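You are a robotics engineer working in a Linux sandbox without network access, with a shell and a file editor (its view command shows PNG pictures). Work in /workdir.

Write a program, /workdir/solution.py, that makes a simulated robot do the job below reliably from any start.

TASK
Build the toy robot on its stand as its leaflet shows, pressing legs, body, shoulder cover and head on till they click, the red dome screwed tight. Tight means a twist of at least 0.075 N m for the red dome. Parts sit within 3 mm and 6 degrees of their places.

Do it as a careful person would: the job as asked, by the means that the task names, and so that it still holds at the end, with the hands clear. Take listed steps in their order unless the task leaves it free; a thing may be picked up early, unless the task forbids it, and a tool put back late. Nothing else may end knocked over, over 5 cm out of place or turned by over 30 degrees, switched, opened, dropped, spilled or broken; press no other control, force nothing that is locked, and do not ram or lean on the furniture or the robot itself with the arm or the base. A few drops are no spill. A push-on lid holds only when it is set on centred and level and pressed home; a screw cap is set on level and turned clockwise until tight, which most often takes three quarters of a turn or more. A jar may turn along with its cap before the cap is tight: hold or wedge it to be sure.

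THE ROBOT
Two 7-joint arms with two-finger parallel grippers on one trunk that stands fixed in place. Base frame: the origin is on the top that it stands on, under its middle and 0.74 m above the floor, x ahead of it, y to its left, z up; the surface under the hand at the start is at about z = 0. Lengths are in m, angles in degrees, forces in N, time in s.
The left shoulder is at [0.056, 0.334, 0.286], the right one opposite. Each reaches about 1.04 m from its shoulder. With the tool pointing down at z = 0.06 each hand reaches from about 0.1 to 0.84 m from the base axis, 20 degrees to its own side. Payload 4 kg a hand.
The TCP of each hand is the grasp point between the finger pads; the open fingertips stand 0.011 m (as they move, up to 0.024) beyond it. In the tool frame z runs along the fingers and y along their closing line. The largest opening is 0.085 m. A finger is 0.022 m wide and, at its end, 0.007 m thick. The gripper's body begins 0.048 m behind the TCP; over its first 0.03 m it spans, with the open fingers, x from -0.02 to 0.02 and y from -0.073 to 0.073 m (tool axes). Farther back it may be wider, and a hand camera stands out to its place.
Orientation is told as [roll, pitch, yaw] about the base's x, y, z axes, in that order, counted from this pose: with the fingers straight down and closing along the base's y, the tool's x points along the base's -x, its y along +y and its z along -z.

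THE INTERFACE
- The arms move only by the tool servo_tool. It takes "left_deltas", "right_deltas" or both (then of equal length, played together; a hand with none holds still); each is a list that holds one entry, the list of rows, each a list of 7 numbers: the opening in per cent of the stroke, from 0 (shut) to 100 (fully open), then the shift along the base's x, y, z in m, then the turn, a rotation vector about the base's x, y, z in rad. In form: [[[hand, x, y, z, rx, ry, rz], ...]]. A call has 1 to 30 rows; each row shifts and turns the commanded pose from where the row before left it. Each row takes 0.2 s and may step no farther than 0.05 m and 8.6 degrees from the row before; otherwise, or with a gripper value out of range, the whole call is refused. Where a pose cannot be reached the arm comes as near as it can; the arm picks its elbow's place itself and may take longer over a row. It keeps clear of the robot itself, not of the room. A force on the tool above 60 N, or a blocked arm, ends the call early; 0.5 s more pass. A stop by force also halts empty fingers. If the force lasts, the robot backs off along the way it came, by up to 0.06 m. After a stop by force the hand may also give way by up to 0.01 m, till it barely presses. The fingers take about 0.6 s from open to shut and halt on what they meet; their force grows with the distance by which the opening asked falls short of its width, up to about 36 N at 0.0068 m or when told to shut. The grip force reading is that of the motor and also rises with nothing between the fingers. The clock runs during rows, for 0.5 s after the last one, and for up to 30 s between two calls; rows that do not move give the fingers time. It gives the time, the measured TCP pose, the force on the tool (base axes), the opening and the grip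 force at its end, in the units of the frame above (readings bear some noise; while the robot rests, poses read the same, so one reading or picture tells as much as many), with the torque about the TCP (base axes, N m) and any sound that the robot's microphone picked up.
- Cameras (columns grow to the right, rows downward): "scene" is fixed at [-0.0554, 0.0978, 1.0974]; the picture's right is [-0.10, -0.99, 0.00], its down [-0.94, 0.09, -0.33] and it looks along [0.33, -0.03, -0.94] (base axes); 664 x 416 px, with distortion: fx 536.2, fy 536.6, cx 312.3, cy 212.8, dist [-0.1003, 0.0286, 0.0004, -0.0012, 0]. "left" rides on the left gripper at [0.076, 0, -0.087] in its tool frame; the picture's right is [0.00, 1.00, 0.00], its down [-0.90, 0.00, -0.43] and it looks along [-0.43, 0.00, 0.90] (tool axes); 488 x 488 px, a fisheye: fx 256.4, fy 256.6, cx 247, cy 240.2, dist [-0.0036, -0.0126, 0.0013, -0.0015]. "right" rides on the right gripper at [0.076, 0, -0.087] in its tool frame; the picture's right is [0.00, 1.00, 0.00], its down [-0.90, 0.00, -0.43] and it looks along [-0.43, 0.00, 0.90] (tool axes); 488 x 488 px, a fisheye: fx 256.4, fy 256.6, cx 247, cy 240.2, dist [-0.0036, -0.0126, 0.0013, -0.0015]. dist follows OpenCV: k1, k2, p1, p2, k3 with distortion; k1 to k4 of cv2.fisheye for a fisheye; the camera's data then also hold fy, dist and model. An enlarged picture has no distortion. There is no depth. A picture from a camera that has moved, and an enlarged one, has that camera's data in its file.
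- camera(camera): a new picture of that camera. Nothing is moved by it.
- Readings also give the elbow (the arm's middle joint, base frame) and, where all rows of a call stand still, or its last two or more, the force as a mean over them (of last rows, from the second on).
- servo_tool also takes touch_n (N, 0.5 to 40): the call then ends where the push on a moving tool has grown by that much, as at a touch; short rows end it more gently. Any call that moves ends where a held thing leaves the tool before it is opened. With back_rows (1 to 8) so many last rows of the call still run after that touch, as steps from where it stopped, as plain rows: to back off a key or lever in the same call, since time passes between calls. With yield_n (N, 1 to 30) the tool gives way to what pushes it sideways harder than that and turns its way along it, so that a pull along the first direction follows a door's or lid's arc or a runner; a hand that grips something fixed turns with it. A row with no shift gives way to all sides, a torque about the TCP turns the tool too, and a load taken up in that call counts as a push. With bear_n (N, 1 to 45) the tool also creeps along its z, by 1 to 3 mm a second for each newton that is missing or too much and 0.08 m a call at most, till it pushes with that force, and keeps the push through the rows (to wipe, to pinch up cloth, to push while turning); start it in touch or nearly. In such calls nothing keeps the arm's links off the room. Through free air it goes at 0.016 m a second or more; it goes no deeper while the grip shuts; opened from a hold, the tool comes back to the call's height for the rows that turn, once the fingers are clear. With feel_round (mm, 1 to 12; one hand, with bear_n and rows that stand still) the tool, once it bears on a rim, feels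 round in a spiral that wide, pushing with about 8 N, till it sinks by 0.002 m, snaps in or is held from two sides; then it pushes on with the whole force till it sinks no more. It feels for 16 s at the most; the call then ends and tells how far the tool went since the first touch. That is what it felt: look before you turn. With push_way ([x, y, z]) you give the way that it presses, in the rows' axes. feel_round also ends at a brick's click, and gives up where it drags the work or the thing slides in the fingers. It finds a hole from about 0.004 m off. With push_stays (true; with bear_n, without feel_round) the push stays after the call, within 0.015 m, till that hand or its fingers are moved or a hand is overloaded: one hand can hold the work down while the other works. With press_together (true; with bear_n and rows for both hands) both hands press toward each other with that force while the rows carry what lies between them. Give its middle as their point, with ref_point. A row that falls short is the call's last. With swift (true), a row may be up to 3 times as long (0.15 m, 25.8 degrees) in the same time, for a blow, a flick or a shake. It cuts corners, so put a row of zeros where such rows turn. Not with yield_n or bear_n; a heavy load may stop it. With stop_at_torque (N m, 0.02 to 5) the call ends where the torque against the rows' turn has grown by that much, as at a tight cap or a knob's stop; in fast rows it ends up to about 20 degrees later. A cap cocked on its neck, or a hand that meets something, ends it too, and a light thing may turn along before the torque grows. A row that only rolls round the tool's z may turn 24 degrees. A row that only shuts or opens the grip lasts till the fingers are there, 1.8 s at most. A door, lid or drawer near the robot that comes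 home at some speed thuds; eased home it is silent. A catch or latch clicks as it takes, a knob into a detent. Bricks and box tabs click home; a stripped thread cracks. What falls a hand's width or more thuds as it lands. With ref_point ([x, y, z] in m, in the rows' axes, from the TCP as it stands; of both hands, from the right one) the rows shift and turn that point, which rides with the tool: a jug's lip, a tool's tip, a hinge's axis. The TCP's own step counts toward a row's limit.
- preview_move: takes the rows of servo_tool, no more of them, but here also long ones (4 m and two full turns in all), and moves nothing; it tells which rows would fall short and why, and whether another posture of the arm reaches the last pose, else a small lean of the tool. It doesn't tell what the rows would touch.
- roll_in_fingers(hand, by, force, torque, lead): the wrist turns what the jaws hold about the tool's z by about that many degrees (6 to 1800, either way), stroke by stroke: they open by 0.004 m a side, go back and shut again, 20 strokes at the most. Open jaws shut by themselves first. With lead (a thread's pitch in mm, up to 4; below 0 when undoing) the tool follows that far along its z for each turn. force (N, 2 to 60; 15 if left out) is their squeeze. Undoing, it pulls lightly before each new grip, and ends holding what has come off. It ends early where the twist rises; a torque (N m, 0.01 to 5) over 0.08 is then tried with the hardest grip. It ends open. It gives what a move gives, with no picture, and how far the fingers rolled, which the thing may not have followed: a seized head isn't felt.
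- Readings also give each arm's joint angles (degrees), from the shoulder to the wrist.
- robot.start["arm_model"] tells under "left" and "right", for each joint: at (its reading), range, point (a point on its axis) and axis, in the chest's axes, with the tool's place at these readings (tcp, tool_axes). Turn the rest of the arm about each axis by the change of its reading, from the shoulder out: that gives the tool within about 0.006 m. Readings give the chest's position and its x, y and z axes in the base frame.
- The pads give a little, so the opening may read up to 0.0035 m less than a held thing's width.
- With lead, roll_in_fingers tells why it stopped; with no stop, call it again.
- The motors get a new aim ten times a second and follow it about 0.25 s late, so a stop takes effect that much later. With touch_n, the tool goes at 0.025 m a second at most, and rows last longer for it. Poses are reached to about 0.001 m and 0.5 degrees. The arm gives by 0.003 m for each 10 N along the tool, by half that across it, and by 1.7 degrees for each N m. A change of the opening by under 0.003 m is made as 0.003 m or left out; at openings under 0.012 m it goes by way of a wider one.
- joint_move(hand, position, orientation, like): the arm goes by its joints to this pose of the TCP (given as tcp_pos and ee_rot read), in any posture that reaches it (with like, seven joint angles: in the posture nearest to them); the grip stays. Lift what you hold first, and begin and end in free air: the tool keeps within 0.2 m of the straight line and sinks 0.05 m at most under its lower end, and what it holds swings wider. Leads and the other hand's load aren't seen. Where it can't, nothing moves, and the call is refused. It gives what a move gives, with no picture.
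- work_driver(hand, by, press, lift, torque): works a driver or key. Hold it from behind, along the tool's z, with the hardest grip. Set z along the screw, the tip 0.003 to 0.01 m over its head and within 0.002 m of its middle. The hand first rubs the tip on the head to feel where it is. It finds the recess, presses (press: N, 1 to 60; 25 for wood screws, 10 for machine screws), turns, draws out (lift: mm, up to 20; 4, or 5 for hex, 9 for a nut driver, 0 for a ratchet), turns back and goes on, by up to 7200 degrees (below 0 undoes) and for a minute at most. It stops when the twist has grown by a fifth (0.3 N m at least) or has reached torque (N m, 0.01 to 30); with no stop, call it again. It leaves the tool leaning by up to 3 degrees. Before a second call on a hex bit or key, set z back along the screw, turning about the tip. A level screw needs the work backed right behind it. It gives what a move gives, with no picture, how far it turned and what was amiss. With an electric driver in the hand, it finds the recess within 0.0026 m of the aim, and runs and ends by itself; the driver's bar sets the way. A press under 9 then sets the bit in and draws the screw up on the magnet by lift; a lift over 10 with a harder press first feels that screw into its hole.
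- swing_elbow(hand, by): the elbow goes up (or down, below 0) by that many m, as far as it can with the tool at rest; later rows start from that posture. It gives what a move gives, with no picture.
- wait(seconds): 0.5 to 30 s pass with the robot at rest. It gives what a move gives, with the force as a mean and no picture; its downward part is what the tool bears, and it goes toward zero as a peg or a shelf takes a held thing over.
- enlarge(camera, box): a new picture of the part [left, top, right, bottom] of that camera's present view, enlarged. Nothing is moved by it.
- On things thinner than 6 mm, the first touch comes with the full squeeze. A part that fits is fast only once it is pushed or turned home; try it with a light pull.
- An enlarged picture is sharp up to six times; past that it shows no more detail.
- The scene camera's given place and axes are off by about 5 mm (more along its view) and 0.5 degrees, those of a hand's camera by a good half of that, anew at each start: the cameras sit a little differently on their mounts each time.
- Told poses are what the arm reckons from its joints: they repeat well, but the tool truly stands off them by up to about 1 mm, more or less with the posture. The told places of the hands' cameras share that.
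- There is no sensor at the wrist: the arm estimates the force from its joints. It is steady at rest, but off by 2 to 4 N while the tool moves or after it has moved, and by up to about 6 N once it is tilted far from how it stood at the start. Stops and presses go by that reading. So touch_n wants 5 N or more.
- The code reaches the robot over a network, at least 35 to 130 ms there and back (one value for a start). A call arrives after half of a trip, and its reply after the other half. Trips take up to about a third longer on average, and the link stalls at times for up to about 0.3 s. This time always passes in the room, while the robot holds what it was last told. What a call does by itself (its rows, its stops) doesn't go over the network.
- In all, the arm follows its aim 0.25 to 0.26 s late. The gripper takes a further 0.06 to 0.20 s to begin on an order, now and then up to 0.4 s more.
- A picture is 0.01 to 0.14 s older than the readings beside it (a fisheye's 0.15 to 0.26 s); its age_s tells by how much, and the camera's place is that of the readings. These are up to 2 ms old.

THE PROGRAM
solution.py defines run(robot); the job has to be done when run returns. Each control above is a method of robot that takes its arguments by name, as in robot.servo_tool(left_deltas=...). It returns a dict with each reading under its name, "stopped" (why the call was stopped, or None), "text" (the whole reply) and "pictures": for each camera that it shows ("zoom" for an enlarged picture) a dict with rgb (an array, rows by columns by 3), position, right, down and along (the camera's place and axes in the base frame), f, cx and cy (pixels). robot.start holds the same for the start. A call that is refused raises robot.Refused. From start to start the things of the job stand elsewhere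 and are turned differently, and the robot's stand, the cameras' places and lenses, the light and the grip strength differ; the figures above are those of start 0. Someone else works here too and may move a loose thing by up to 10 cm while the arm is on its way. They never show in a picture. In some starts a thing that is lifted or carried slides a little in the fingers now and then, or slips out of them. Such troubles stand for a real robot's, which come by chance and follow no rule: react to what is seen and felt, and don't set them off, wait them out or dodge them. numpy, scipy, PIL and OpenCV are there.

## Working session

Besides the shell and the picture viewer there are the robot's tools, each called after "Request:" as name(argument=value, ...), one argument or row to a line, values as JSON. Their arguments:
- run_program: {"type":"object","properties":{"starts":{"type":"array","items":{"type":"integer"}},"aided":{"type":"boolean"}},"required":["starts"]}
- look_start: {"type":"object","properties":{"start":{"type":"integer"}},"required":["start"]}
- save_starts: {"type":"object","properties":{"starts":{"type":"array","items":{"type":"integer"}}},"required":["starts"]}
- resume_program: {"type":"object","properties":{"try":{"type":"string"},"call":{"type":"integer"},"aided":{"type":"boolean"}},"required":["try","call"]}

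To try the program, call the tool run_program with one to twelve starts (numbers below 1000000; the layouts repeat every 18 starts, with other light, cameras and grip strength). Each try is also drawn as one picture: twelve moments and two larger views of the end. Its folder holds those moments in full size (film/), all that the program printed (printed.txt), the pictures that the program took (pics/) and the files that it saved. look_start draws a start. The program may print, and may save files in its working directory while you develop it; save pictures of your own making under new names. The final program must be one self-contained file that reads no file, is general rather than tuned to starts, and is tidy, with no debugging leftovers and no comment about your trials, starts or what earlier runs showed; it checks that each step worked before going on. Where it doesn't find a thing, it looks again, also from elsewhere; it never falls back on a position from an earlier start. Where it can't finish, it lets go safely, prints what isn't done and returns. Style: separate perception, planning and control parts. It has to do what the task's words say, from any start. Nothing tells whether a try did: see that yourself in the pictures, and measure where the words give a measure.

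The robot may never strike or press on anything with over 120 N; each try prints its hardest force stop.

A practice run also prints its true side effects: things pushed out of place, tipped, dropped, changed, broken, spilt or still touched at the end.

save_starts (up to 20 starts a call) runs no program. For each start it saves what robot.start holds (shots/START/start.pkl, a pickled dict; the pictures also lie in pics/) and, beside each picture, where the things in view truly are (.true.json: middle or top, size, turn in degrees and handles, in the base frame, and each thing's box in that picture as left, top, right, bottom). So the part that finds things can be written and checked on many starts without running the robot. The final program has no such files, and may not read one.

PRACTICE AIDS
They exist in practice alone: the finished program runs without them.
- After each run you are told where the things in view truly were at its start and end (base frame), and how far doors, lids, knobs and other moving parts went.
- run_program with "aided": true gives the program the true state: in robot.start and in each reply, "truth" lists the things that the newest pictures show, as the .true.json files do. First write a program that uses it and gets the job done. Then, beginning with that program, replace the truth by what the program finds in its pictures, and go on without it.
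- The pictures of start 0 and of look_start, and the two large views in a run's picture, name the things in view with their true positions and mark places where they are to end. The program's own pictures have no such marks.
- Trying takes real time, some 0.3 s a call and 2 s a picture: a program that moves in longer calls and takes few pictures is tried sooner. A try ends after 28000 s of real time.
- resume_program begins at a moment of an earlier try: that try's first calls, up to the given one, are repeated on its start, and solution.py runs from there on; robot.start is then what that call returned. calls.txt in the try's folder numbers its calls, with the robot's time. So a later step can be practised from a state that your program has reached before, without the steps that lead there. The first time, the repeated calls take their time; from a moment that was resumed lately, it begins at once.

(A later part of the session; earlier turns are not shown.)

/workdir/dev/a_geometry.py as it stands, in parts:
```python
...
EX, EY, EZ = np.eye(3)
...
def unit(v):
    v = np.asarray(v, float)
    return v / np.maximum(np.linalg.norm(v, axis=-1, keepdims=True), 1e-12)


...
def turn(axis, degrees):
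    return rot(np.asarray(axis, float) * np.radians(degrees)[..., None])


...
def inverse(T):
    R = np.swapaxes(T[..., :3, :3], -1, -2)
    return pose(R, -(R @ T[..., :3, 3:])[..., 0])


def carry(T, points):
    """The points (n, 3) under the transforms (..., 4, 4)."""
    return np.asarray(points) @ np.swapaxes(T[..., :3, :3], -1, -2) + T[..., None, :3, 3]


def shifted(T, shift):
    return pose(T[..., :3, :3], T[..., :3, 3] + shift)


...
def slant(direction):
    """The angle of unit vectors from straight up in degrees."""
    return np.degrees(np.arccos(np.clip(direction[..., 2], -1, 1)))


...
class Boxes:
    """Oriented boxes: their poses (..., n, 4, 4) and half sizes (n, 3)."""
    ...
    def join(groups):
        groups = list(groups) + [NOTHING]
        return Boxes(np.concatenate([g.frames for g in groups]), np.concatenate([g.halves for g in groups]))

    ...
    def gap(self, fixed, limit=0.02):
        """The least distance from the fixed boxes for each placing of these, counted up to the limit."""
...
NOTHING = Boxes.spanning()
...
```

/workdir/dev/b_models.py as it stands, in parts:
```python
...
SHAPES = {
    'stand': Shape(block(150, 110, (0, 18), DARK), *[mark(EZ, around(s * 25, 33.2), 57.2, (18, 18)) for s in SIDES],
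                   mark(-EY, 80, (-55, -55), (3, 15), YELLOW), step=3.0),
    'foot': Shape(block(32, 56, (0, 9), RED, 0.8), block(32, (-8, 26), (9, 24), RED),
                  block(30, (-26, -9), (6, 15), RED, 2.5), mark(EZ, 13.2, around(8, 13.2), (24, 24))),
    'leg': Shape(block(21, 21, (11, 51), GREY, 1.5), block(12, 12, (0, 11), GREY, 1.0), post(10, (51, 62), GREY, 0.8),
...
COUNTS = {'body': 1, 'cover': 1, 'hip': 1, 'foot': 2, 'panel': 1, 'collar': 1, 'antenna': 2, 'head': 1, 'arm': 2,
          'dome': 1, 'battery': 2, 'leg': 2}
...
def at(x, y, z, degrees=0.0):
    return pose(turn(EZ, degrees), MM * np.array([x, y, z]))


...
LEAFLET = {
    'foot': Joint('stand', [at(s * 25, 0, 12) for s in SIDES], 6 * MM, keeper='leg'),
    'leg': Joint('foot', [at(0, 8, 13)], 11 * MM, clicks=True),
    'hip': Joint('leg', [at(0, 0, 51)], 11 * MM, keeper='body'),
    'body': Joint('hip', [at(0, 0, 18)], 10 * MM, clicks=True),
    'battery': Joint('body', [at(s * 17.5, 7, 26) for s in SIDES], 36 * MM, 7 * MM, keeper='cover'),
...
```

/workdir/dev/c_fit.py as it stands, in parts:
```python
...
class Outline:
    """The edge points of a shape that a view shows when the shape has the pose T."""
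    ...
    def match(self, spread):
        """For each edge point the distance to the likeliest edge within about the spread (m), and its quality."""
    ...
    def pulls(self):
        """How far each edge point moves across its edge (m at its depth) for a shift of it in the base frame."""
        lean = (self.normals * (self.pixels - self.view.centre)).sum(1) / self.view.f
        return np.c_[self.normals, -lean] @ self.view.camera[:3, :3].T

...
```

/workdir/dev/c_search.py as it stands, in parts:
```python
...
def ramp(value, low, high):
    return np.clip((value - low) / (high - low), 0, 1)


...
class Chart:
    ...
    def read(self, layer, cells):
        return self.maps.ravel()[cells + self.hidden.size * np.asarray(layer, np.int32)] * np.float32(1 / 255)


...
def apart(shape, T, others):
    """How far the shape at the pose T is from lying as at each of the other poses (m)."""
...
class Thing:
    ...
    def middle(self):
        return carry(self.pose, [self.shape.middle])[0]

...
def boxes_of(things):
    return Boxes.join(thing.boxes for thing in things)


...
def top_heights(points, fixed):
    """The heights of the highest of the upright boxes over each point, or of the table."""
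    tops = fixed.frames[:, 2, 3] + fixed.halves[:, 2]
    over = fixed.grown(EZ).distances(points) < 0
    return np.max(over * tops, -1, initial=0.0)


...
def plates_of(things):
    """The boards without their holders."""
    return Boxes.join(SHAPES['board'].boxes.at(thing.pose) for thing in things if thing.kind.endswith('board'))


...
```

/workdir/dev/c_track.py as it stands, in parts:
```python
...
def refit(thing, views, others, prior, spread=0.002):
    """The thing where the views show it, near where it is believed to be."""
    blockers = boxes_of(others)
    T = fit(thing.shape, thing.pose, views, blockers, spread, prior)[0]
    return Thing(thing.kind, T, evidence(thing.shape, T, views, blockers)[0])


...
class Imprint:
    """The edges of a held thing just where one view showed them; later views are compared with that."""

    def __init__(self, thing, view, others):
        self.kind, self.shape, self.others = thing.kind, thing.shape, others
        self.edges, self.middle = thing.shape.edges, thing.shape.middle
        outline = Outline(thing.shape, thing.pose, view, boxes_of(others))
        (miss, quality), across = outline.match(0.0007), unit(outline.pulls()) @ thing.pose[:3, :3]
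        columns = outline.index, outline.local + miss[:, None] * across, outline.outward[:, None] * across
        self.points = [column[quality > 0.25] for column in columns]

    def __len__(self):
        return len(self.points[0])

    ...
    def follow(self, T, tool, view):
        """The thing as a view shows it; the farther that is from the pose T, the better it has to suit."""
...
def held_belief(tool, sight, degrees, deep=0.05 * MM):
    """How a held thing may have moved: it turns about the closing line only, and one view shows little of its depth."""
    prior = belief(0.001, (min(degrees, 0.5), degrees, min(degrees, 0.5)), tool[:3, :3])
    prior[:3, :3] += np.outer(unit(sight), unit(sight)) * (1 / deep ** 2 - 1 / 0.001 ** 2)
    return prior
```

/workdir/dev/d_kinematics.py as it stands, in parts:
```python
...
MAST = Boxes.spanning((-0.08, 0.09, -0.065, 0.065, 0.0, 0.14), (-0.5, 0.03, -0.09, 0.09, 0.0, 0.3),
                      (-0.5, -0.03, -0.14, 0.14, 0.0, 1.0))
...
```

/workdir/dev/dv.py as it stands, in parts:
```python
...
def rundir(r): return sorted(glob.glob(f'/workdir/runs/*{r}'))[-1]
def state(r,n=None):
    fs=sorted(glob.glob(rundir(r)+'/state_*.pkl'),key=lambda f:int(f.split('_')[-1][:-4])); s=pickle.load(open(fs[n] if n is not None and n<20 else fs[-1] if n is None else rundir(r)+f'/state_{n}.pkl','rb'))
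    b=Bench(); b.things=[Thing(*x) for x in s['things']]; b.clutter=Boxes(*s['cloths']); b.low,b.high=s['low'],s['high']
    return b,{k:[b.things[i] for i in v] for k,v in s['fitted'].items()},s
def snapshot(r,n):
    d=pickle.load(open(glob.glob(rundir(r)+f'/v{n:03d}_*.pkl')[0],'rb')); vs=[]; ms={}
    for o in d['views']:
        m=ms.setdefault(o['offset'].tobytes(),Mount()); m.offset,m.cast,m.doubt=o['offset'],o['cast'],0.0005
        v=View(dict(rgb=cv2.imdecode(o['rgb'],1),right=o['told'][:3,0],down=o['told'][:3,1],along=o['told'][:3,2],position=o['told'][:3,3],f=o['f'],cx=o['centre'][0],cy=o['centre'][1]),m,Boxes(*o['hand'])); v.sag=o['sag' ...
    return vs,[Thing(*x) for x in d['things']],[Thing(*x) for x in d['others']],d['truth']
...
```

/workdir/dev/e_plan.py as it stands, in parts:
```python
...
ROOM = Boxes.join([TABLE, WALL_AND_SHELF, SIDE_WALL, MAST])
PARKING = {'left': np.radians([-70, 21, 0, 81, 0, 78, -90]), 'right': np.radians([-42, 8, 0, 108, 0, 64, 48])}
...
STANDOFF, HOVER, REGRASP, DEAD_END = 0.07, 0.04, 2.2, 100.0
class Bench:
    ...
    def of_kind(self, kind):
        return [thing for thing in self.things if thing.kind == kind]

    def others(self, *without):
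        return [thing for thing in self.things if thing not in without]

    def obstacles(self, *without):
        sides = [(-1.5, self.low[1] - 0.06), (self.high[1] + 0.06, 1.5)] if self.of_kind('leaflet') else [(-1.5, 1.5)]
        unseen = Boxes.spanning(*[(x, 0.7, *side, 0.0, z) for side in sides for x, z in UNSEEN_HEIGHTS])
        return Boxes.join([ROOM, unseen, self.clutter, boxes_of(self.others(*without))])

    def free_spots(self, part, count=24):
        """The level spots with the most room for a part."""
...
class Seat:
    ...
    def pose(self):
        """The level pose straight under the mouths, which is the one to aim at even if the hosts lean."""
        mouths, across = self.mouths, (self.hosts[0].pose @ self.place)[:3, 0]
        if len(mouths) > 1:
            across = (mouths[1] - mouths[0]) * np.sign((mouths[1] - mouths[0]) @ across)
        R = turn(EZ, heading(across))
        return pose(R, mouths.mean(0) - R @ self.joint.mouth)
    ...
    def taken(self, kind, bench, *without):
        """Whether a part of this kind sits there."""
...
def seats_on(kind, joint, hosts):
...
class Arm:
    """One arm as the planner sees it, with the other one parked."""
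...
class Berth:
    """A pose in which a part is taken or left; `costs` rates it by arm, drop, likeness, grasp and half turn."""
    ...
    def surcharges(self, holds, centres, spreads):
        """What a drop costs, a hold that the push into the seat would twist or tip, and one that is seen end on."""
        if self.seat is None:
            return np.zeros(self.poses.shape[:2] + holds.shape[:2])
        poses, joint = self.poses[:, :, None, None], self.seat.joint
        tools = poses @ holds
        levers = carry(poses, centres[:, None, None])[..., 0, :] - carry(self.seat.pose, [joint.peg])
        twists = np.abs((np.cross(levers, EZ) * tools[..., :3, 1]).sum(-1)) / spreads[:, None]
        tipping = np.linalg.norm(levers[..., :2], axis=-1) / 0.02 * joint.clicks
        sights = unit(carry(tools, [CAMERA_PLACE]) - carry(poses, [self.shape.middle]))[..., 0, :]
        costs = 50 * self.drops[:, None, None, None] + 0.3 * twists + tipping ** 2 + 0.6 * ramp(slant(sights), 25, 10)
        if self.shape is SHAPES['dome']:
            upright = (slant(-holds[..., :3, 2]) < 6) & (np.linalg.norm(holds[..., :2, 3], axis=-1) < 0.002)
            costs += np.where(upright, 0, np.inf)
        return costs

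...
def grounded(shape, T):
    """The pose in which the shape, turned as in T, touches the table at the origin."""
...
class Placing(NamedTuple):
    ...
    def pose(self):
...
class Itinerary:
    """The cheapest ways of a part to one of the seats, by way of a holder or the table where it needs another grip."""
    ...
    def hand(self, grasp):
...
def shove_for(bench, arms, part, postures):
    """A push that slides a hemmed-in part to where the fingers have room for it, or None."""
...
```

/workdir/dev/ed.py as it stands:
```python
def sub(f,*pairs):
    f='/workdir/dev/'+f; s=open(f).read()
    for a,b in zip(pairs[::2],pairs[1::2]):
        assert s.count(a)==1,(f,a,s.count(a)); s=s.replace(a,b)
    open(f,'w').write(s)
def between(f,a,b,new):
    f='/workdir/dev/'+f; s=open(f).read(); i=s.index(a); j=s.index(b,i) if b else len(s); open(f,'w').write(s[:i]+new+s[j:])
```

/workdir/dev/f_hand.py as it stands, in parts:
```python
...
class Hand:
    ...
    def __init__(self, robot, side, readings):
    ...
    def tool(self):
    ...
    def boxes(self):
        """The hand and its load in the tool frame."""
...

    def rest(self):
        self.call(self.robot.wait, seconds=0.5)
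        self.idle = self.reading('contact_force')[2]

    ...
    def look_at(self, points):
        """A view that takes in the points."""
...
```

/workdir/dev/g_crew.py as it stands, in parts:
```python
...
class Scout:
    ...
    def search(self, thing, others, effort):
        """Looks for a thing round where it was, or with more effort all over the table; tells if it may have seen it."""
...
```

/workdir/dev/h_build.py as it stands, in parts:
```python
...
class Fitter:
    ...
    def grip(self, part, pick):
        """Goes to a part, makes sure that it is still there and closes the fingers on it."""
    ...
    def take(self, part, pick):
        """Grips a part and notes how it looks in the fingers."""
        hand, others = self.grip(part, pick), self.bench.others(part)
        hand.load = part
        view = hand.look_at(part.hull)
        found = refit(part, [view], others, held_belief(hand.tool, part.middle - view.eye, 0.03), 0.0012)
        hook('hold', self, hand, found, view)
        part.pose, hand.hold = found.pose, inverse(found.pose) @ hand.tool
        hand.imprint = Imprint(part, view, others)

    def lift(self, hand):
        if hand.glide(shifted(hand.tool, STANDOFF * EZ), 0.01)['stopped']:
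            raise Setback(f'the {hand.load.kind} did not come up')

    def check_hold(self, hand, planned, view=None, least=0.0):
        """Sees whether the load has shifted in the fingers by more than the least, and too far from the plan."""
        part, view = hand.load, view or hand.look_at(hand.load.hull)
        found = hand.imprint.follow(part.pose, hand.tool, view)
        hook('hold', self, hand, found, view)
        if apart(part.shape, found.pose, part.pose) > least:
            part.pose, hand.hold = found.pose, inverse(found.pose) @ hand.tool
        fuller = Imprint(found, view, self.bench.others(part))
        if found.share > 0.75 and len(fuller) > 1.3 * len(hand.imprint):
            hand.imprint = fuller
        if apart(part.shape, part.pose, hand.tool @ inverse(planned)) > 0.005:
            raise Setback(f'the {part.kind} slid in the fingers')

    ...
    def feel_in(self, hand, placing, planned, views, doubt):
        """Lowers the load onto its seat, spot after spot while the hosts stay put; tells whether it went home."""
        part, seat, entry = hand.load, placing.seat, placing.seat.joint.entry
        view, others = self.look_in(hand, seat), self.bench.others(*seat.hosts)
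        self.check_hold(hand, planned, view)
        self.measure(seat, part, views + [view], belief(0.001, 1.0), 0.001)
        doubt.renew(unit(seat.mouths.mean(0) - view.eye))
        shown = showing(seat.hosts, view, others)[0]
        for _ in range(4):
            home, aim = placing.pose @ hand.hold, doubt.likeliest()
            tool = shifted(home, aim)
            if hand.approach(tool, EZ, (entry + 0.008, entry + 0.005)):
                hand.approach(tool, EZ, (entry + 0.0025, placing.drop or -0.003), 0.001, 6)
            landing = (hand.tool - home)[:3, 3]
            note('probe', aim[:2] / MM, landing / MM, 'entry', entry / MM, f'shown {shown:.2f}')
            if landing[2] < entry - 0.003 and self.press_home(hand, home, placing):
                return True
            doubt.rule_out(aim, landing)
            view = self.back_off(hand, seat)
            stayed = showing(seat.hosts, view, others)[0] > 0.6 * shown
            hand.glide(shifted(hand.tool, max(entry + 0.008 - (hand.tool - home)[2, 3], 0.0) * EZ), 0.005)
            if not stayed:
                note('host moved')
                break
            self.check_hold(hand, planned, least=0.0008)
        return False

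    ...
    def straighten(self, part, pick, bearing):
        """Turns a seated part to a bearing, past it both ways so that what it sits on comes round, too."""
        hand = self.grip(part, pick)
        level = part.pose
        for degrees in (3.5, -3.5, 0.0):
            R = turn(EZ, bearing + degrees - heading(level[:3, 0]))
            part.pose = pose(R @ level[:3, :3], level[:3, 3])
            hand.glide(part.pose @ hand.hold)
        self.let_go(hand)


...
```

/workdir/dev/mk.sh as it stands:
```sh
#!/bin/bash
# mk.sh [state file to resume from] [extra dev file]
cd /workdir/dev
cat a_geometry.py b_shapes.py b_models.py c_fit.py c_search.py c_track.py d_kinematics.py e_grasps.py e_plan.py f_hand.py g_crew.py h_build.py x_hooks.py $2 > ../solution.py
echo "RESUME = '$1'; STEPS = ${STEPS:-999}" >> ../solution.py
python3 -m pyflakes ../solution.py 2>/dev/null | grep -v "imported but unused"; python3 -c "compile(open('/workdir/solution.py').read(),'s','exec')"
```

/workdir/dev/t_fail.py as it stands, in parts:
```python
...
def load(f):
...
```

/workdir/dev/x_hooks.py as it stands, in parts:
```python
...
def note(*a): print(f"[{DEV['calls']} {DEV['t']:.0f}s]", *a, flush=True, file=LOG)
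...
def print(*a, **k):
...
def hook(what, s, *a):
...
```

```bash
cd /workdir/dev; cat > /tmp/e1.py <<'EOF'
exec(open('ed.py').read())
between('c_track.py', "    def __init__(self, thing, view, others):\n        self.kind", "    def __len__", '''    def __init__(self, thing, tool, view, others):
        self.kind, self.shape, self.others = thing.kind, thing.shape, others
        self.edges, self.middle = thing.shape.edges, thing.shape.middle
        self.first = refit(thing, [view], others, held_belief(tool, thing.middle - view.eye, 0.03), 0.0012)
        outline = Outline(thing.shape, self.first.pose, view, boxes_of(others))
        (miss, quality), across = outline.match(0.0007), unit(outline.pulls()) @ thing.pose[:3, :3]
        columns = outline.index, outline.local + miss[:, None] * across, outline.outward[:, None] * across
        self.points = [column[quality > 0.25] for column in columns]

''')
between('h_build.py', "        hand, others = self.grip(part, pick), self", "    def lift(self", '''        hand = self.grip(part, pick)
        hand.load = part
        view = hand.look_at(part.hull)
        hand.imprint = Imprint(part, hand.tool, view, self.bench.others(part))
        hook('hold', self, hand, hand.imprint.first, view)
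        hand.holds_at(hand.imprint.first.pose)

''')
between('h_build.py', "        found = hand.imprint.follow(", "        if apart(part.shape, part.pose, hand.tool @ inverse(planned))", '''        found = hand.imprint.follow(part.pose, hand.tool, view)
        fresh = Imprint(found, hand.tool, view, self.bench.others(part))
        if found.share > 0.72 and len(fresh) > 1.3 * len(hand.imprint):
            note('reimprint', len(hand.imprint), len(fresh))
            hand.imprint, found = fresh, fresh.first
        hook('hold', self, hand, found, view)
        if apart(part.shape, found.pose, part.pose) > least:
            hand.holds_at(found.pose)
''')
sub('h_build.py', "others)[0] > 0.6 * shown", "others)[0] >= 0.6 * shown")
sub('f_hand.py', "    def rest(self):", '''    def holds_at(self, T):
        """Takes note that the load has the pose T."""
        self.load.pose, self.hold = T, inverse(T) @ self.tool

    def rest(self):''')
sub('e_plan.py', """        costs = 50 * self.drops[:, None, None, None] + 0.3 * twists + tipping ** 2 + 0.6 * ramp(slant(sights), 25, 10)
""", """        blind = 0.6 * ramp(slant(sights), 25, 10) + 1.5 * ramp(sights @ self.seat.overhang, -0.002, -0.006)
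        costs = 50 * self.drops[:, None, None, None] + 0.3 * twists + tipping ** 2 + blind
""", "and one that is seen end on.", "and one that spoils the view.")
EOF
python3 /tmp/e1.py; ./mk.sh; (timeout 570 python3 t_plan.py 0 2 3 5 > /tmp/p1.txt 2>&1 &); timeout 570 python3 t_plan.py 27 28 33 35 > /tmp/p2.txt 2>&1; sleep 15; cat /tmp/p1.txt /tmp/p2.txt | cut -c1-420
```

```text
0 58s leg:r0>0w22[T]r45>45w22 pan:l15>15w44[T]l30>60w44d20 arm:l2>2w34[T]l62>30w34[H]l0>0w20 arm:r15>13w12[T]l62>30w34[H]r0>0w20
2 59s leg:l15>15w12[T]l45>45w22 arm:r10>2w34[T]r62>30w34[H]l0>0w20 arm:l3>2w17[T]l62>30w34[H]l0>0w20 dom:r4>0w22[T]l0>0w22
3 56s leg:l1>0w22[T]l45>45w22 bod:l18>30w62[T]l45>45w70 pan:l16>75w44[H]l15>15w28 arm:l17>17w17[T]l62>30w34[H]l15>15w20 arm:l14>2w17[T]l62>30w34[H]l15>15w20 dom:r11>15w22[T]l0>0w22
5 53s leg:l1>30w62[T]l30>60w22 bod:l12>15w70[T]l0>90w70 pan:l0>0w50[T]l45>45w44d20 arm:l14>75w20[H]l15>15w20 arm:r47>45w34[H]l15>15w20 dom:r5>0w22[T]l0>0w22
27 57s pan:r3>0w50[T]r60>30w44d20 arm:l12>13w16[T]l62>30w34[H]l15>15w20 arm:l3>2w34[T]l62>30w34[H]r0>0w20
28 90s leg:r1>0w22[T]r45>45w22 pan:l45>45w44d8[H]l30>30w44d20 arm:l2>2w17[T]r62>30w34[H]r0>0w20 arm:l21>28w34[T]l62>30w34[H]l0>0w20
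33 42s arm:l62>30w34[H]l15>15w20 arm:l17>17w34[T]l62>30w34[H]l0>0w20
35 66s leg:l0>0w62[T]r45>45w22 bod:l33>75w70[T]l0>0w50 pan:l28>30w50[T]r60>30w44d20 arm:l2>2w17[T]r62>30w34[H]r15>15w20 arm:l13>13w17[T]r62>30w34[H]r0>0w20
```

```bash
cd /workdir/dev; sed -n 256,453p c_search.py
```

```text
def lattice(low, high, pitch):
    """Points on the table between two corners."""
    x, y = np.meshgrid(np.arange(low[0], high[0], pitch), np.arange(low[1], high[1], pitch))
    return np.stack([x, y, 0 * x], -1)


def top_heights(points, fixed):
    """The heights of the highest of the upright boxes over each point, or of the table."""
    tops = fixed.frames[:, 2, 3] + fixed.halves[:, 2]
    over = fixed.grown(EZ).distances(points) < 0
    return np.max(over * tops, -1, initial=0.0)


def tinted(views, points, colour):
    """The share of the views that show this colour at each point."""
    total, count = np.zeros((2,) + points.shape[:-1])
    for view in views:
        cells, shown = cells_of(view, points)
        total, count = total + shown * view.chart.read(BEARINGS + colour, cells), count + shown
    return total / np.maximum(count, 1)


def busy(views, points, radius, known, past_cloths):
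    """How clearly edges of crossing bearings, not those of the known boxes, lie within the radius of each point."""
    best = np.zeros(len(points))
    for view in views:
        chart, (cells, shown) = view.chart, cells_of(view, points)
        explained = chart.hidden | chart.covered(view, known) | (chart.maps[BEARINGS + CLOTH] > 127) * past_cloths
        layers = chart.maps[:BEARINGS] * (1 - cv2.dilate(explained.astype(np.uint8), disc(4)))
        window = np.ones((2 * int(radius * CHART_F / view.eye[2]) + 1,) * 2)
        near = np.array([cv2.dilate(cv2.blur(layer, (5, 5)), window) for layer in layers])
        best = np.maximum(best, shown * np.minimum(near, np.roll(near, BEARINGS // 2, 0)).max(0).ravel()[cells] / 255)
    return best


def plates_of(things):
    """The boards without their holders."""
    return Boxes.join(SHAPES['board'].boxes.at(thing.pose) for thing in things if thing.kind.endswith('board'))


def solids_of(things):
    """All boxes but those of the boards' plates."""
    return Boxes.join(thing.boxes[int(thing.kind.endswith('board')):] for thing in things)


def cores_of(things):
    """The room in which no part can be."""
    return Boxes.join([plates_of(things), boxes_of(thing for thing in things if thing.kind in (*COUNTS, 'stand'))])


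def level_guesses(kind, views, low, high, random):
    """Poses in which a furnishing of this kind could stand between two corners of the table."""
    spots, (rest, yaw, spread) = lattice(low, high, 0.008).reshape(-1, 3), FURNISHINGS[kind]
    offsets = 0.05 * (kind == 'toy') * turn(EZ, np.arange(0.0, 360, 60)) @ EX
    spots = spots[tinted(views, spots[:, None] + offsets, SHAPES[kind].pieces[0].colour).max(1) > 0.5]
    count = 60000 if len(spots) else 0
    return pose(turn(EZ, yaw + random.uniform(-spread, spread, count)), random.choice(spots, count)) @ rest


def upright_guesses(views, low, high, others, effort):
    """A round part standing at every spot where edges show."""
    spots = lattice(low, high, 0.002).reshape(-1, 3)
    spots = spots + top_heights(spots, plates_of(others))[:, None] * EZ
    parts = boxes_of(other for other in others if other.kind in COUNTS)
    return pose(p=spots[busy(views, spots + 0.03 * EZ, 0.015, parts, effort == 1) > 0.25])


def loose_guesses(kind, views, low, high, others, random, effort):
    """Poses in which a part could lie, going by its colour; only a greater effort looks by and on other things."""
    shape, spots = SHAPES[kind], lattice(low, high, 0.004)
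    colour, reach = shape.pieces[0].colour, 0.3 * shape.size * (kind == 'collar')
    likely = np.max([tinted(views, spots + (x, y, z), colour) for z in (0.015, 0.035)
                     for x, y in {(0, 0), (reach, 0), (0, reach)}], 0) > 0.3
    spots = spots[likely]
    known = others if effort == 1 else [other for other in others if other.shape.pieces[0].colour == colour]
    spots = spots[busy(views, spots + 0.015 * EZ, 0.35 * shape.size, solids_of(known), effort == 1) > 0.25]
    spots = spots[cores_of(known).distances(spots + 0.015 * EZ).min(1, initial=1.0) > 0]
    rests, margins = (np.array(column) for column in zip(*shape.rests))
    odds = (np.minimum(margins, 40) + 10) * np.where(rests[:, 2, 2] > 0.99, 3, 1)
    count = effort * min(60000, 250 * len(spots))
    spots = random.choice(spots, count) + random.uniform(-0.002, 0.002, (count, 3)) * (1 - EZ)
    leans = rot(random.normal(size=(count, 3)) * (0.22, 0.22, 0) * (random.random((count, 1)) < 0.5))
    T = pose(turn(EZ, random.uniform(0, 360, count)) @ leans, spots) @ random.choice(rests, count, p=odds / odds.sum())
    floor = top_heights(spots, plates_of(others)) * np.where(angle(leans) > 4, random.random(count), 1)
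    floor = np.where(random.random(count) < 0.3 * (effort > 1), top_heights(spots, boxes_of(others)), floor)
    return shifted(T, (floor - carry(T, shape.hull)[..., 2].min(1))[:, None] * EZ)


def resting(kind):
    """What is known beforehand of the pose of a thing of this kind that is roughly placed."""
    return belief((0.01, 0.01, 1e-6), (1e-4, 1e-4, 10.0)) if kind in FURNISHINGS else belief(0.01, 15.0)


def best_fits(kind, T, views, others, random, count, chains, rivals=()):
    """Refines the likeliest of the poses; gives the best of them and of the rivals that overlap nothing else."""
    shape, level, blockers = SHAPES[kind], kind in FURNISHINGS, boxes_of(others)
    cores = cores_of(others)

    def rate(poses, detail=1.0, most=4):
        lowest = carry(poses, shape.hull)[..., 2].min(1)
        return resemblance(shape, poses, views, detail, most) * ramp(lowest, -0.012, -0.003)

    def free(poses, boxes):
        return shape.boxes.at(poses).gap(boxes, 0.001) > -0.006

    for detail, most, keep in ((0.3, 1, 50 * chains), (1.0, 4, 15 * chains)):
        T = T[np.argsort(-rate(T, detail, most))[:keep]] if len(T) else T
    T = distinct(shape, T[free(T, cores)], chains, 0.012, 10)
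    if not len(T):
        return list(rivals)
    T = distinct(shape, anneal(shape, T, rate, random, level, 8, 14)[0], 3 * count + 3, 0.008, 3)
    if kind in ('stand', 'toy') or not level:
        T = np.concatenate([lookalikes(shape, each) for each in T])
        T = T[T[:, 2, 2] > 0.99] if level else T
    fits = []
    T = distinct(shape, anneal(shape, T, rate, random, level)[0], 4 * count + 4, 0.004, 5)
    for each in [*T, *(rival.pose for rival in rivals)]:
        near = [view for view in views if cells_of(view, carry(each, shape.hull))[1].any()]
        each = fit(shape, each, near, blockers, 0.002, resting(kind))[0]
        fits.append((evidence(shape, each, near, blockers), each))
    found = []
    for (share, _), each in sorted(fits, key=lambda entry: -entry[0][1]):
        if len(found) < count and free(each, Boxes.join([cores, boxes_of(found)])):
            found.append(Thing(kind, each, share))
    return found


def seek(kind, views, low, high, others, random, count=1):
    """Finds up to so many things of a kind between two corners of the table, trying harder if it is in doubt."""
    if kind in FURNISHINGS:
        return best_fits(kind, level_guesses(kind, views, low, high, random), views, others, random, count, 100)
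    found = []
    for effort in (1, 4):
        T = [loose_guesses(kind, views, low, high, others, random, effort)]
        if not SHAPES[kind].turns:
            T.append(upright_guesses(views, low, high, others, effort))
        found = best_fits(kind, np.concatenate(T), views, others, random, count, 60 * effort + 30 * count, found)
        if sum(thing.share > SURE.get(kind, 0.45) for thing in found) == count:
            break
    return found


def calibrate(things, views, spreads):
    """Moves the cameras on their mounts, and the things with them, until all views agree."""
    mounts, starts = list(dict.fromkeys(view.mount for view in views)), [thing.pose for thing in things]
    unknowns = mounts + views + things
    columns = dict(zip(unknowns, np.arange(6 * len(unknowns)).reshape(-1, 6)))
    for spread in spreads:
        normal, pull = np.zeros((6 * len(unknowns),) * 2), np.zeros(6 * len(unknowns))
        priors = ([(belief((0.0025, 0.0025, 0.005), 0.3), mount.offset, np.eye(4), np.zeros(3)) for mount in mounts]
                  + [(belief(0.0004, 0.05), view.sag, np.eye(4), np.zeros(3)) for view in views]
                  + [(resting(thing.kind), thing.pose, start, thing.middle) for thing, start in zip(things, starts)])
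        for own, (prior, now, expected, centre) in zip(columns.values(), priors):
            normal[np.ix_(own, own)], pull[own] = prior, prior @ step_between(now, expected, centre)
        for thing in things:
            blockers = boxes_of(other for other in things if other is not thing)
            for outline in (Outline(thing.shape, thing.pose, view, blockers) for view in views):
                if len(outline) > 3:
                    view, (rows, misses, _) = outline.view, outline.equations(spread, thing.middle)
                    R = view.camera[:3, :3]
                    lens = -np.c_[rows[:, :3] @ R, np.cross(outline.points - view.eye, rows[:, :3]) @ R]
                    rows, own = np.c_[lens, lens, rows], np.r_[columns[view.mount], columns[view], columns[thing]]
                    normal[np.ix_(own, own)] += rows.T @ rows
                    pull[own] += rows.T @ misses
        steps = dict(zip(unknowns, np.linalg.solve(normal, pull).reshape(-1, 6)))
        for mount in mounts:
            mount.offset, mount.doubt = mount.offset @ nudged(np.eye(4), steps[mount], np.zeros(3)), 0.0005
        for view in views:
            view.sag = view.sag @ nudged(np.eye(4), steps[view], np.zeros(3))
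        for thing in things:
            thing.pose = nudged(thing.pose, steps[thing], thing.middle)


def find_boards(views, random):
    """The two boards with their holders; the cameras are calibrated on them."""
    def weight(board):
        return evidence(board.shape, board.pose, views, NOTHING)[1]

    plates = seek('board', views, (0.15, -0.4), (0.45, 0.95), [], random, 2)
    calibrate(plates, views, np.geomspace(0.012, 0.0006, 12))
    options = [[max((Thing(kind, plate.pose @ flip) for flip in plate.shape.likenesses()), key=weight)
                for kind, plate in zip(('post board', 'slot board'), order)] for order in (plates, plates[::-1])]
    boards = max(options, key=lambda option: sum(map(weight, option)))
    calibrate(boards, views, np.geomspace(0.003, 0.0005, 5))
    return [board for board in boards if evidence(board.shape, board.pose, views, NOTHING)[0] > 0.3]


def find_cloths(views, low, high, things):
    """Upright boxes round the room that the cloths may take, going by their outlines in the views."""
    pitch = 0.012
    grid = lattice(np.subtract(low, 0.15), np.add(high, 0.15), pitch)
    spots, heights = grid.reshape(-1, 3), np.zeros(grid[..., 0].size)
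    for z in np.arange(0.01, 0.075, 0.015):
        cloth = tinted(views, spots + z * EZ, CLOTH) > 0.6
        heights[cloth & (heights > z - 0.011) & (boxes_of(things).distances(spots + z * EZ).min(1) > 0.006)] = z + 0.01
    inward = cv2.distanceTransform(np.uint8(heights > 0).reshape(grid.shape[:2]), cv2.DIST_L2, 3).ravel() * pitch
    spots, heights = spots[heights > 0], np.minimum(heights, 0.008 + 0.6 * inward)[heights > 0]
    return Boxes(pose(p=spots + heights[:, None] * EZ / 2), np.c_[np.full((len(spots), 2), pitch / 2), heights / 2])
```

```bash
cd /workdir/dev; cat > t_drop.py <<'EOF'
exec(open('/workdir/dev/dv.py').read().split("if __na"+"me__")[0])
def note(*a): pass
def sample(seed,runs):
    rng=np.random.default_rng(seed)
    while True:
        r=rng.choice(runs); n=int(rng.choice([f.split('_')[-1][:-4] for f in sorted(glob.glob(rundir(r)+'/state_*.pkl'))]))
        b,fi,s=state(r,n); und=[k for k in LEAFLET if len(fi[k])<COUNTS[k]]
        if not und: continue
        kind=und[0]; part=[t for t in b.of_kind(kind) if t not in fi[kind]][0]; st=fi['stand'][0]
        rests,m=(np.array(c) for c in zip(*part.shape.rests)); odds=np.minimum(m,45)**1.5
        for _ in range(200):
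            c=st.middle if rng.random()<0.5 else part.middle+rng.random()*(st.middle-part.middle)
            p=np.r_[c[:2]+rng.normal(size=2)*0.08,0]
            T=pose(turn(EZ,rng.uniform(0,360)),p)@grounded(part.shape,rests[rng.choice(len(rests),p=odds/odds.sum())])
            fl=Boxes.join([plates_of(b.things),st.boxes[:1]]); h=top_heights(carry(T,part.shape.hull),fl); hc=top_heights(carry(T,[part.shape.weight]),fl)[0]
            if hc<h.max() or not 0.0<p[0]<0.55: continue
            T=shifted(T,hc*EZ)
            if part.shape.boxes.at(shifted(T,0.001*EZ)).gap(Boxes.join([boxes_of(b.others(part)),b.clutter,MAST,arms[0].chain.column,arms[1].chain.column]),0.01)<0: continue
            part.pose=T; return r,n,b,fi,part
if __name__=='__main__':
    runs=[f'035_start{k}' for k in (3,32,35,5,6,8)]
    seeds=range(int(sys.argv[1]),int(sys.argv[2])) if len(sys.argv)==3 else map(int,sys.argv[1].split(','))
    for seed in seeds:
        r,n,b,fi,part=sample(seed,runs); kind=part.kind; joint=LEAFLET[kind]; t0=time.time(); msg=''; p0=part.middle
        seats=[x for x in seats_on(kind,joint,fi[joint.host]) if not x.taken(kind,b,part)]
        for k in range(5):
            pick=Itinerary(b,arms,part,seats,REGRASP).pick(part.pose,dict(PARKING),'left')
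            if pick: msg+='ok'; break
            push=shove_for(b,arms,part,dict(PARKING))
            if not push: msg+='FAIL'; break
            msg+=f'shove{np.linalg.norm(push.way)*1000:.0f} '; part.pose=shifted(part.pose,push.way-0.004*unit(push.way))
        else: msg+='FAIL'
        print(seed,r[4:],n,kind,p0.round(3),'rel stand',((p0-fi['stand'][0].middle)@fi['stand'][0].pose[:3,:3]).round(3),f'tilt {slant(part.pose[:3,2]):.0f}',msg,f'{time.time()-t0:.0f}s',flush=True)
EOF
(timeout 560 python3 t_drop.py 0 150 > /tmp/p1.txt 2>&1 &); timeout 560 python3 t_drop.py 150 300 > /tmp/p2.txt 2>&1; cat /tmp/p1.txt /tmp/p2.txt | wc -l; cat /tmp/p1.txt /tmp/p2.txt | grep -E "FAIL|shove|Error"
```

```text
136
1 start35 186 foot [0.05 0.25 0.02] rel stand [0.24 0.15 0.01] tilt 90 FAIL 16s
6 start35 1933 antenna [ 0.37 -0.11  0.03] rel stand [-0.14 -0.13  0.02] tilt 180 shove24 shove24 shove24 shove24 shove24 FAIL 94s
12 start5 1402 dome [0.33 0.34 0.02] rel stand [-0.09 -0.22  0.01] tilt 180 shove24 shove24 shove24 shove24 shove24 FAIL 63s
18 start8 1532 antenna [0.53 0.29 0.03] rel stand [ 0.2  -0.24  0.02] tilt 180 shove24 shove54 shove24 shove24 shove24 FAIL 58s
24 start35 1559 head [0.13 0.   0.02] rel stand [-0.01  0.09  0.01] tilt 0 FAIL 7s
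33 start35 1990 antenna [ 0.25 -0.07  0.01] rel stand [-0.09 -0.01 -0.01] tilt 86 shove54 ok 16s
55 start8 709 battery [0.49 0.63 0.01] rel stand [ 0.23  0.1  -0.  ] tilt 90 FAIL 12s
65 start32 1023 arm [0.53 0.06 0.01] rel stand [ 0.25  0.18 -0.  ] tilt 92 FAIL 3s
69 start3 1927 antenna [0.17 0.39 0.01] rel stand [-0.01 -0.17 -0.  ] tilt 86 shove24 FAIL 24s
158 start35 898 panel [ 0.13 -0.03  0.01] rel stand [-0.04  0.1  -0.  ] tilt 90 FAIL 10s
159 start8 709 battery [0.34 0.78 0.03] rel stand [0.11 0.27 0.02] tilt 180 shove24 shove24 shove24 shove24 shove24 FAIL 90s
189 start35 1836 dome [ 0.31 -0.03  0.01] rel stand [-0.06 -0.08  0.  ] tilt 90 shove24 shove24 shove24 shove24 shove24 FAIL 53s
202 start32 1405 dome [ 0.34 -0.1   0.01] rel stand [ 0.14 -0.03  0.  ] tilt 180 shove24 shove24 shove24 shove24 shove24 FAIL 70s
204 start6 407 hip [0.06 0.11 0.04] rel stand [0.15 0.05 0.03] tilt 90 shove24 ok 15s
205 start5 845 cover [0.37 0.59 0.02] rel stand [ 0.13 -0.09  0.01] tilt 142 shove24 shove24 shove24 shove24 shove24 FAIL 42s
209 start6 1408 antenna [0.25 0.04 0.02] rel stand [-0.06  0.05  0.01] tilt 86 shove39 ok 28s
```

```bash
cd /workdir/dev; cat > /tmp/dr.py <<'EOF'
exec(open('/workdir/dev/dv.py').read().split("if __na"+"me__")[0])
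import re
for f in sorted(glob.glob('/workdir/runs/0[2-9]*/log.txt')):
    r=f.split('/')[-2]; L=open(f).read().split('\n'); kind=None; last=None
    for i,l in enumerate(L):
        m=re.search(r'\] (take) (\w+) (\d+)',l)
        if m: last=(int(m.group(3)),i)
        m=re.search(r'Setback: the (\w+) slipped out',l)
        if m:
            kind=m.group(1); phase='placing' if any('placing' in x for x in L[last[1]:i]) else 'carry'
            t0=snapshot(r,last[0])[1][0]
            for x in L[i:]:
                m=re.search(r'\] examine '+kind+r' (\d+) .*share (\S+)',x)
                if m and float(m.group(2))>0.45:
                    _,(t,),o,tr=snapshot(r,int(m.group(1))); st=[y for y in o if y.kind=='stand'][0]
                    print(r,kind,phase,'from',t0.middle.round(2),'to',t.middle.round(3),f'tilt {slant(t.pose[:3,2]):.0f} moved {np.linalg.norm(t.middle-t0.middle):.2f} to stand {np.linalg.norm((t.middle-st.middle)[:2]):.2f}'); break
            else: print(r,kind,phase,'not found')
for k in ('dome','battery','antenna','collar','cover'): print(k,[(round(float(slant(T[:3,2]))),round(float(m))) for T,m in SHAPES[k].rests])
EOF
python3 /tmp/dr.py; sed -n '/def likenesses/,$p' b_shapes.py
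```

```text
026_start3 foot placing not found
028_start26 battery carry not found
029_start26 cover carry from [0.14 0.5  0.02] to [0.14 0.51 0.02] tilt 0 moved 0.01 to stand 0.14
029_start26 head carry from [0.19 0.28 0.03] to [0.23 0.31 0.03] tilt 91 moved 0.05 to stand 0.18
031_start26 arm carry from [0.28 0.16 0.06] to [0.28 0.16 0.06] tilt 2 moved 0.00 to stand 0.33
031_start29 cover placing from [0.25 0.38 0.03] to [0.14 0.82 0.02] tilt 0 moved 0.45 to stand 0.34
031_start30 body carry from [0.14 0.84 0.03] to [0.24 0.81 0.05] tilt 162 moved 0.11 to stand 0.29
031_start30 collar carry from [0.21 0.27 0.02] to [0.33 0.43 0.01] tilt 3 moved 0.20 to stand 0.12
031_start30 antenna carry from [0.37 0.3  0.04] to [0.39 0.36 0.01] tilt 86 moved 0.06 to stand 0.19
031_start35 arm carry from [ 0.42 -0.06  0.01] to [ 0.21 -0.12  0.02] tilt 88 moved 0.23 to stand 0.14
035_start35 foot carry from [0.15 0.2  0.02] to [0.14 0.18 0.01] tilt 1 moved 0.03 to stand 0.18
035_start35 arm placing from [0.45 0.38 0.01] to [ 0.32 -0.36  0.02] tilt 70 moved 0.75 to stand 0.39
035_start35 head carry from [ 0.42 -0.13  0.03] to [ 0.43 -0.15  0.02] tilt 90 moved 0.02 to stand 0.27
dome [(90, 10), (0, 46), (180, 37)]
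battery [(90, 45), (0, 16), (180, 6)]
antenna [(86, 45), (0, 4), (180, 18)]
collar [(90, 16), (0, 74), (180, 74)]
cover [(90, 14), (142, 23), (90, 19), (129, 20), (0, 66), (180, 13), (129, 20), (90, 19), (142, 23), (90, 14)]
    def likenesses(self, step=30):
        """The turns that leave it alike."""
        turns = pose(turn(EZ, np.arange(0, 360, 360 / self.turns if self.turns else step)))
        return np.concatenate([turns, turns @ pose(turn(EX, 180.0), 2 * self.middle)]) if self.reversible else turns

    def likest(self, T, goal):
        """The pose T, turned as near to the goal as leaves the shape alike."""
        options = T @ self.likenesses(1)
        return options[angle(inverse(goal) @ options).argmin()]

    def hides(self, points, owner, eye):
        """Which of its own surface points the shape hides from an eye, all in its own frame."""
        hit = crossed((points @ SLABS.T)[:, None] - self.slab_middles, ((eye - points) @ SLABS.T)[:, None],
                      self.slab_halves)
        return (hit & (np.arange(hit.shape[1]) != owner[:, None])).any(1)
```

```bash
cd /workdir/dev; cat > t_drop2.py <<'EOF'
exec(open('/workdir/dev/t_drop.py').read().split("if __na"+"me__")[0])
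runs=[f'035_start{k}' for k in (3,32,35,5,6,8)]
for seed in map(int,sys.argv[1].split(',')):
    r,n,b,fi,part=sample(seed,runs); kind=part.kind; joint=LEAFLET[kind]
    seats=[x for x in seats_on(kind,joint,fi[joint.host]) if not x.taken(kind,b,part)]
    it=Itinerary(b,arms,part,seats,REGRASP); print(seed,kind,part.middle.round(2),'stops',[(('H' if x.seat else 'T%.0f'%slant(x.poses[0,0][:3,2])),round(float(x.onward),1)) for x in it.stops])
    cl=b.clutter; b.clutter=NOTHING; noc=b.obstacles(part); b.clutter=cl
    sets={'all':it.obstacles,'nocloth':noc,'things':Boxes.join([ROOM,boxes_of(b.others(part))]),'noleaf':Boxes.join([ROOM,boxes_of([t for t in b.others(part) if t.kind!='leaflet'])]),'room':ROOM}
    for k,o in sets.items():
        s0=Berth(part.shape,part.pose,o,[None]); s1=Berth(part.shape,part.pose,o,arms); tot=s1.costs[:,0]+(it.grasps.flaws[:,None]+it.remaining)[:,None]
        print('  ',k,np.isfinite(s0.costs).sum(),np.isfinite(s1.costs).sum((1,2,3,4)),tot.min((1,2,3)).round(1),end=';')
    e0=Arm.entrance; log=[]
    def ent(self,tool,shifts,hand,obstacles,near):
        q=e0(self,tool,shifts,hand,obstacles,near)
        ways=np.concatenate([shifted(tool,np.linspace(0,1,8)[1:,None]*sh) for sh in shifts])
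        log.append(f"{self.side[0]}{tool[:3,3].round(2)}t{slant(-tool[:3,2]):.0f}{'ok' if q is not None else 'gap%.0f'%(1000*hand.at(ways).gap(Boxes.join([obstacles,self.partner,self.chain.column]),0.002).min())}"); return q
    Arm.entrance=ent; p=it.pick(part.pose,dict(PARKING),'left'); Arm.entrance=e0
    print('\n  ',bool(p),len(log),*log[:4],'...',*log[-2:],flush=True)
EOF
(python3 t_drop2.py 1,24,55,65 > /tmp/p1.txt 2>&1 &) ; python3 t_drop2.py 69,158,189,205 2>&1 | cut -c1-300; sleep 3; cut -c1-300 /tmp/p1.txt
```

```text
69 antenna [0.17 0.39 0.  ] stops [('T86', 11.0)]
   all 24 [0 0] [inf inf];   nocloth 24 [0 0] [inf inf];   things 24 [0 0] [inf inf];   noleaf 24 [0 0] [inf inf];   room 24 [0 0] [inf inf];
   False 0 ...
158 panel [ 0.13 -0.03  0.01] stops [('H', 6.3), ('H', 6.4), ('T176', 15.6), ('T90', 7.4)]
   all 0 [0 0] [inf inf];   nocloth 0 [0 0] [inf inf];   things 0 [0 0] [inf inf];   noleaf 0 [0 0] [inf inf];   room 20 [20 20] [10.8 10.8];
   False 0 ...
189 dome [ 0.31 -0.03  0.01] stops [('T90', 100.0), ('T0', 5.8)]
   all 71 [54 62] [103.5 103.4];   nocloth 71 [54 62] [103.5 103.4];   things 71 [54 62] [103.5 103.4];   noleaf 71 [54 62] [103.5 103.4];   room 467 [409 402] [101.6 101.6];
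   False 0 ...
205 cover [0.37 0.59 0.02] stops [('T142', 100.0), ('T0', 4.0), ('T142', 100.0)]
   all 1312 [1278    7] [101.4 107.8];   nocloth 1312 [1278    7] [101.4 107.8];   things 1312 [1278    7] [101.4 107.8];   noleaf 1766 [1282    7] [101.4 108. ];   room 2088 [1608   85] [101.4 105.9];
   False 0 ...
1 foot [0.05 0.25 0.02] stops [('T90', 13.2), ('T0', 6.5), ('T180', 18.6), ('T90', 12.9)]
   all 1071 [40 40] [18.  16.9];   nocloth 1071 [40 40] [18.  16.9];   things 1071 [40 40] [18.  16.9];   noleaf 1071 [40 40] [18.  16.9];   room 1089 [27 27] [18.5 17.7];
   False 80 r[0.07 0.24 0.03]t45gap-25 l[0.07 0.24 0.03]t45gap-9 r[0.07 0.24 0.03]t45gap-24 l[0.07 0.24 0.03]t45gap-8 ... r[0.08 0.23 0.03]t45gap-18 l[0.08 0.23 0.03]t45gap-1
24 head [0.13 0.   0.02] stops [('T90', 5.1), ('T90', 5.0), ('T0', 3.5), ('T90', 5.0), ('T90', 5.1)]
   all 0 [0 0] [inf inf];   nocloth 0 [0 0] [inf inf];   things 0 [0 0] [inf inf];   noleaf 0 [0 0] [inf inf];   room 489 [485 482] [1.9 1.8];
   False 0 ...
55 battery [0.49 0.63 0.01] stops [('T90', 11.0)]
   all 0 [0 0] [inf inf];   nocloth 0 [0 0] [inf inf];   things 0 [0 0] [inf inf];   noleaf 208 [198   0] [8.5 inf];   room 208 [198   0] [8.5 inf];
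   False 0 ...
```

```bash
cd /workdir/dev; cat > t_rest.py <<'EOF'
exec(open('/workdir/dev/t_drop.py').read().split("if __na"+"me__")[0])
r=sys.argv[1]; done=set(); want=sys.argv[2:] or list(LEAFLET)
for n in sorted(int(f.split('_')[-1][:-4]) for f in glob.glob(rundir(r)+'/state_*.pkl')):
    b,fi,s=state(r,n); und=[k for k in LEAFLET if len(fi[k])<COUNTS[k]]
    if not und or und[0] in done or und[0] not in want: continue
    kind=und[0]; done.add(kind); part=[t for t in b.of_kind(kind) if t not in fi[kind]][0]; joint=LEAFLET[kind]
    seats=[x for x in seats_on(kind,joint,fi[joint.host]) if not x.taken(kind,b,part)]; out=[]; t0=time.time()
    spot=min(b.free_spots(part,6),key=lambda p:abs(p[0]-0.3))
    for T,m in part.shape.rests:
        part.pose=pose(turn(EZ,20.),spot)@grounded(part.shape,T); chain=''; post=dict(PARKING)
        for k in range(6):
            pick=Itinerary(b,arms,part,seats,REGRASP+k).pick(part.pose,post,'left')
            if not pick: chain+='FAIL'; break
            pl=pick.placing; part.pose=pl.pose
            if pl.seat in seats: chain+='S%.0f'%slant(-(pl.pose@pick.hold)[:3,2]); break
            chain+=('H' if pl.seat else 'T%.0f'%slant(pl.pose[:3,2]))+'>'
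        out.append(f'{slant(T[:3,2]):.0f}m{m:.0f}:{chain}')
    print(kind,f'{time.time()-t0:.0f}s',*out,flush=True)
EOF
(timeout 570 python3 t_rest.py 035_start6 foot leg hip body battery panel > /tmp/p1.txt 2>&1 &) ; timeout 570 python3 t_rest.py 035_start6 cover arm collar head dome antenna 2>&1 | cut -c1-400; sleep 20; cut -c1-400 /tmp/p1.txt
```

```text
cover 38s 90m14:T90>S30 142m23:T142>S75 90m19:S60 129m20:T129>S60 0m66:S0 180m13:T142>S75 129m20:T129>S75 90m19:S90 142m23:T142>S75 90m14:S45
arm 34s 88m37:H>S0 92m46:T92>H>S15 180m17:T88>H>S0 92m46:T92>H>S0 75m16:S45
collar 22s 90m16:S60 0m74:S0 180m74:S0
head 55s 90m35:T90>S30 162m12:T90>S45 90m44:T90>S45 155m19:T90>S45 0m46:S0 180m5:T90>S45 155m19:T90>S90 90m44:S75 162m12:T90>S45 90m35:S60
dome 3s 90m10:FAIL 0m46:S0 180m37:FAIL
antenna 7s 86m45:S90 0m4:S15 180m18:FAIL
foot 21s 90m33:T0>S0 0m57:S0 180m36:T90>T0>S0 98m11:T0>S0 90m33:S60
leg 7s 90m26:S60 0m11:S15 180m9:T90>S60
hip 18s 90m11:S60 90m24:S75 132m18:T90>S75 0m59:S15 180m24:FAIL
body 15s 59m11:T0>S15 90m12:T0>S15 0m38:S15 167m25:T90>S30 90m50:S30 59m11:S15
battery 17s 90m45:T90>S90 0m16:S0 180m6:FAIL
panel 34s 90m11:T90>S30 90m19:S30 63m9:S30 176m24:T176>T90>S90 90m69:S90 90m11:S60
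```

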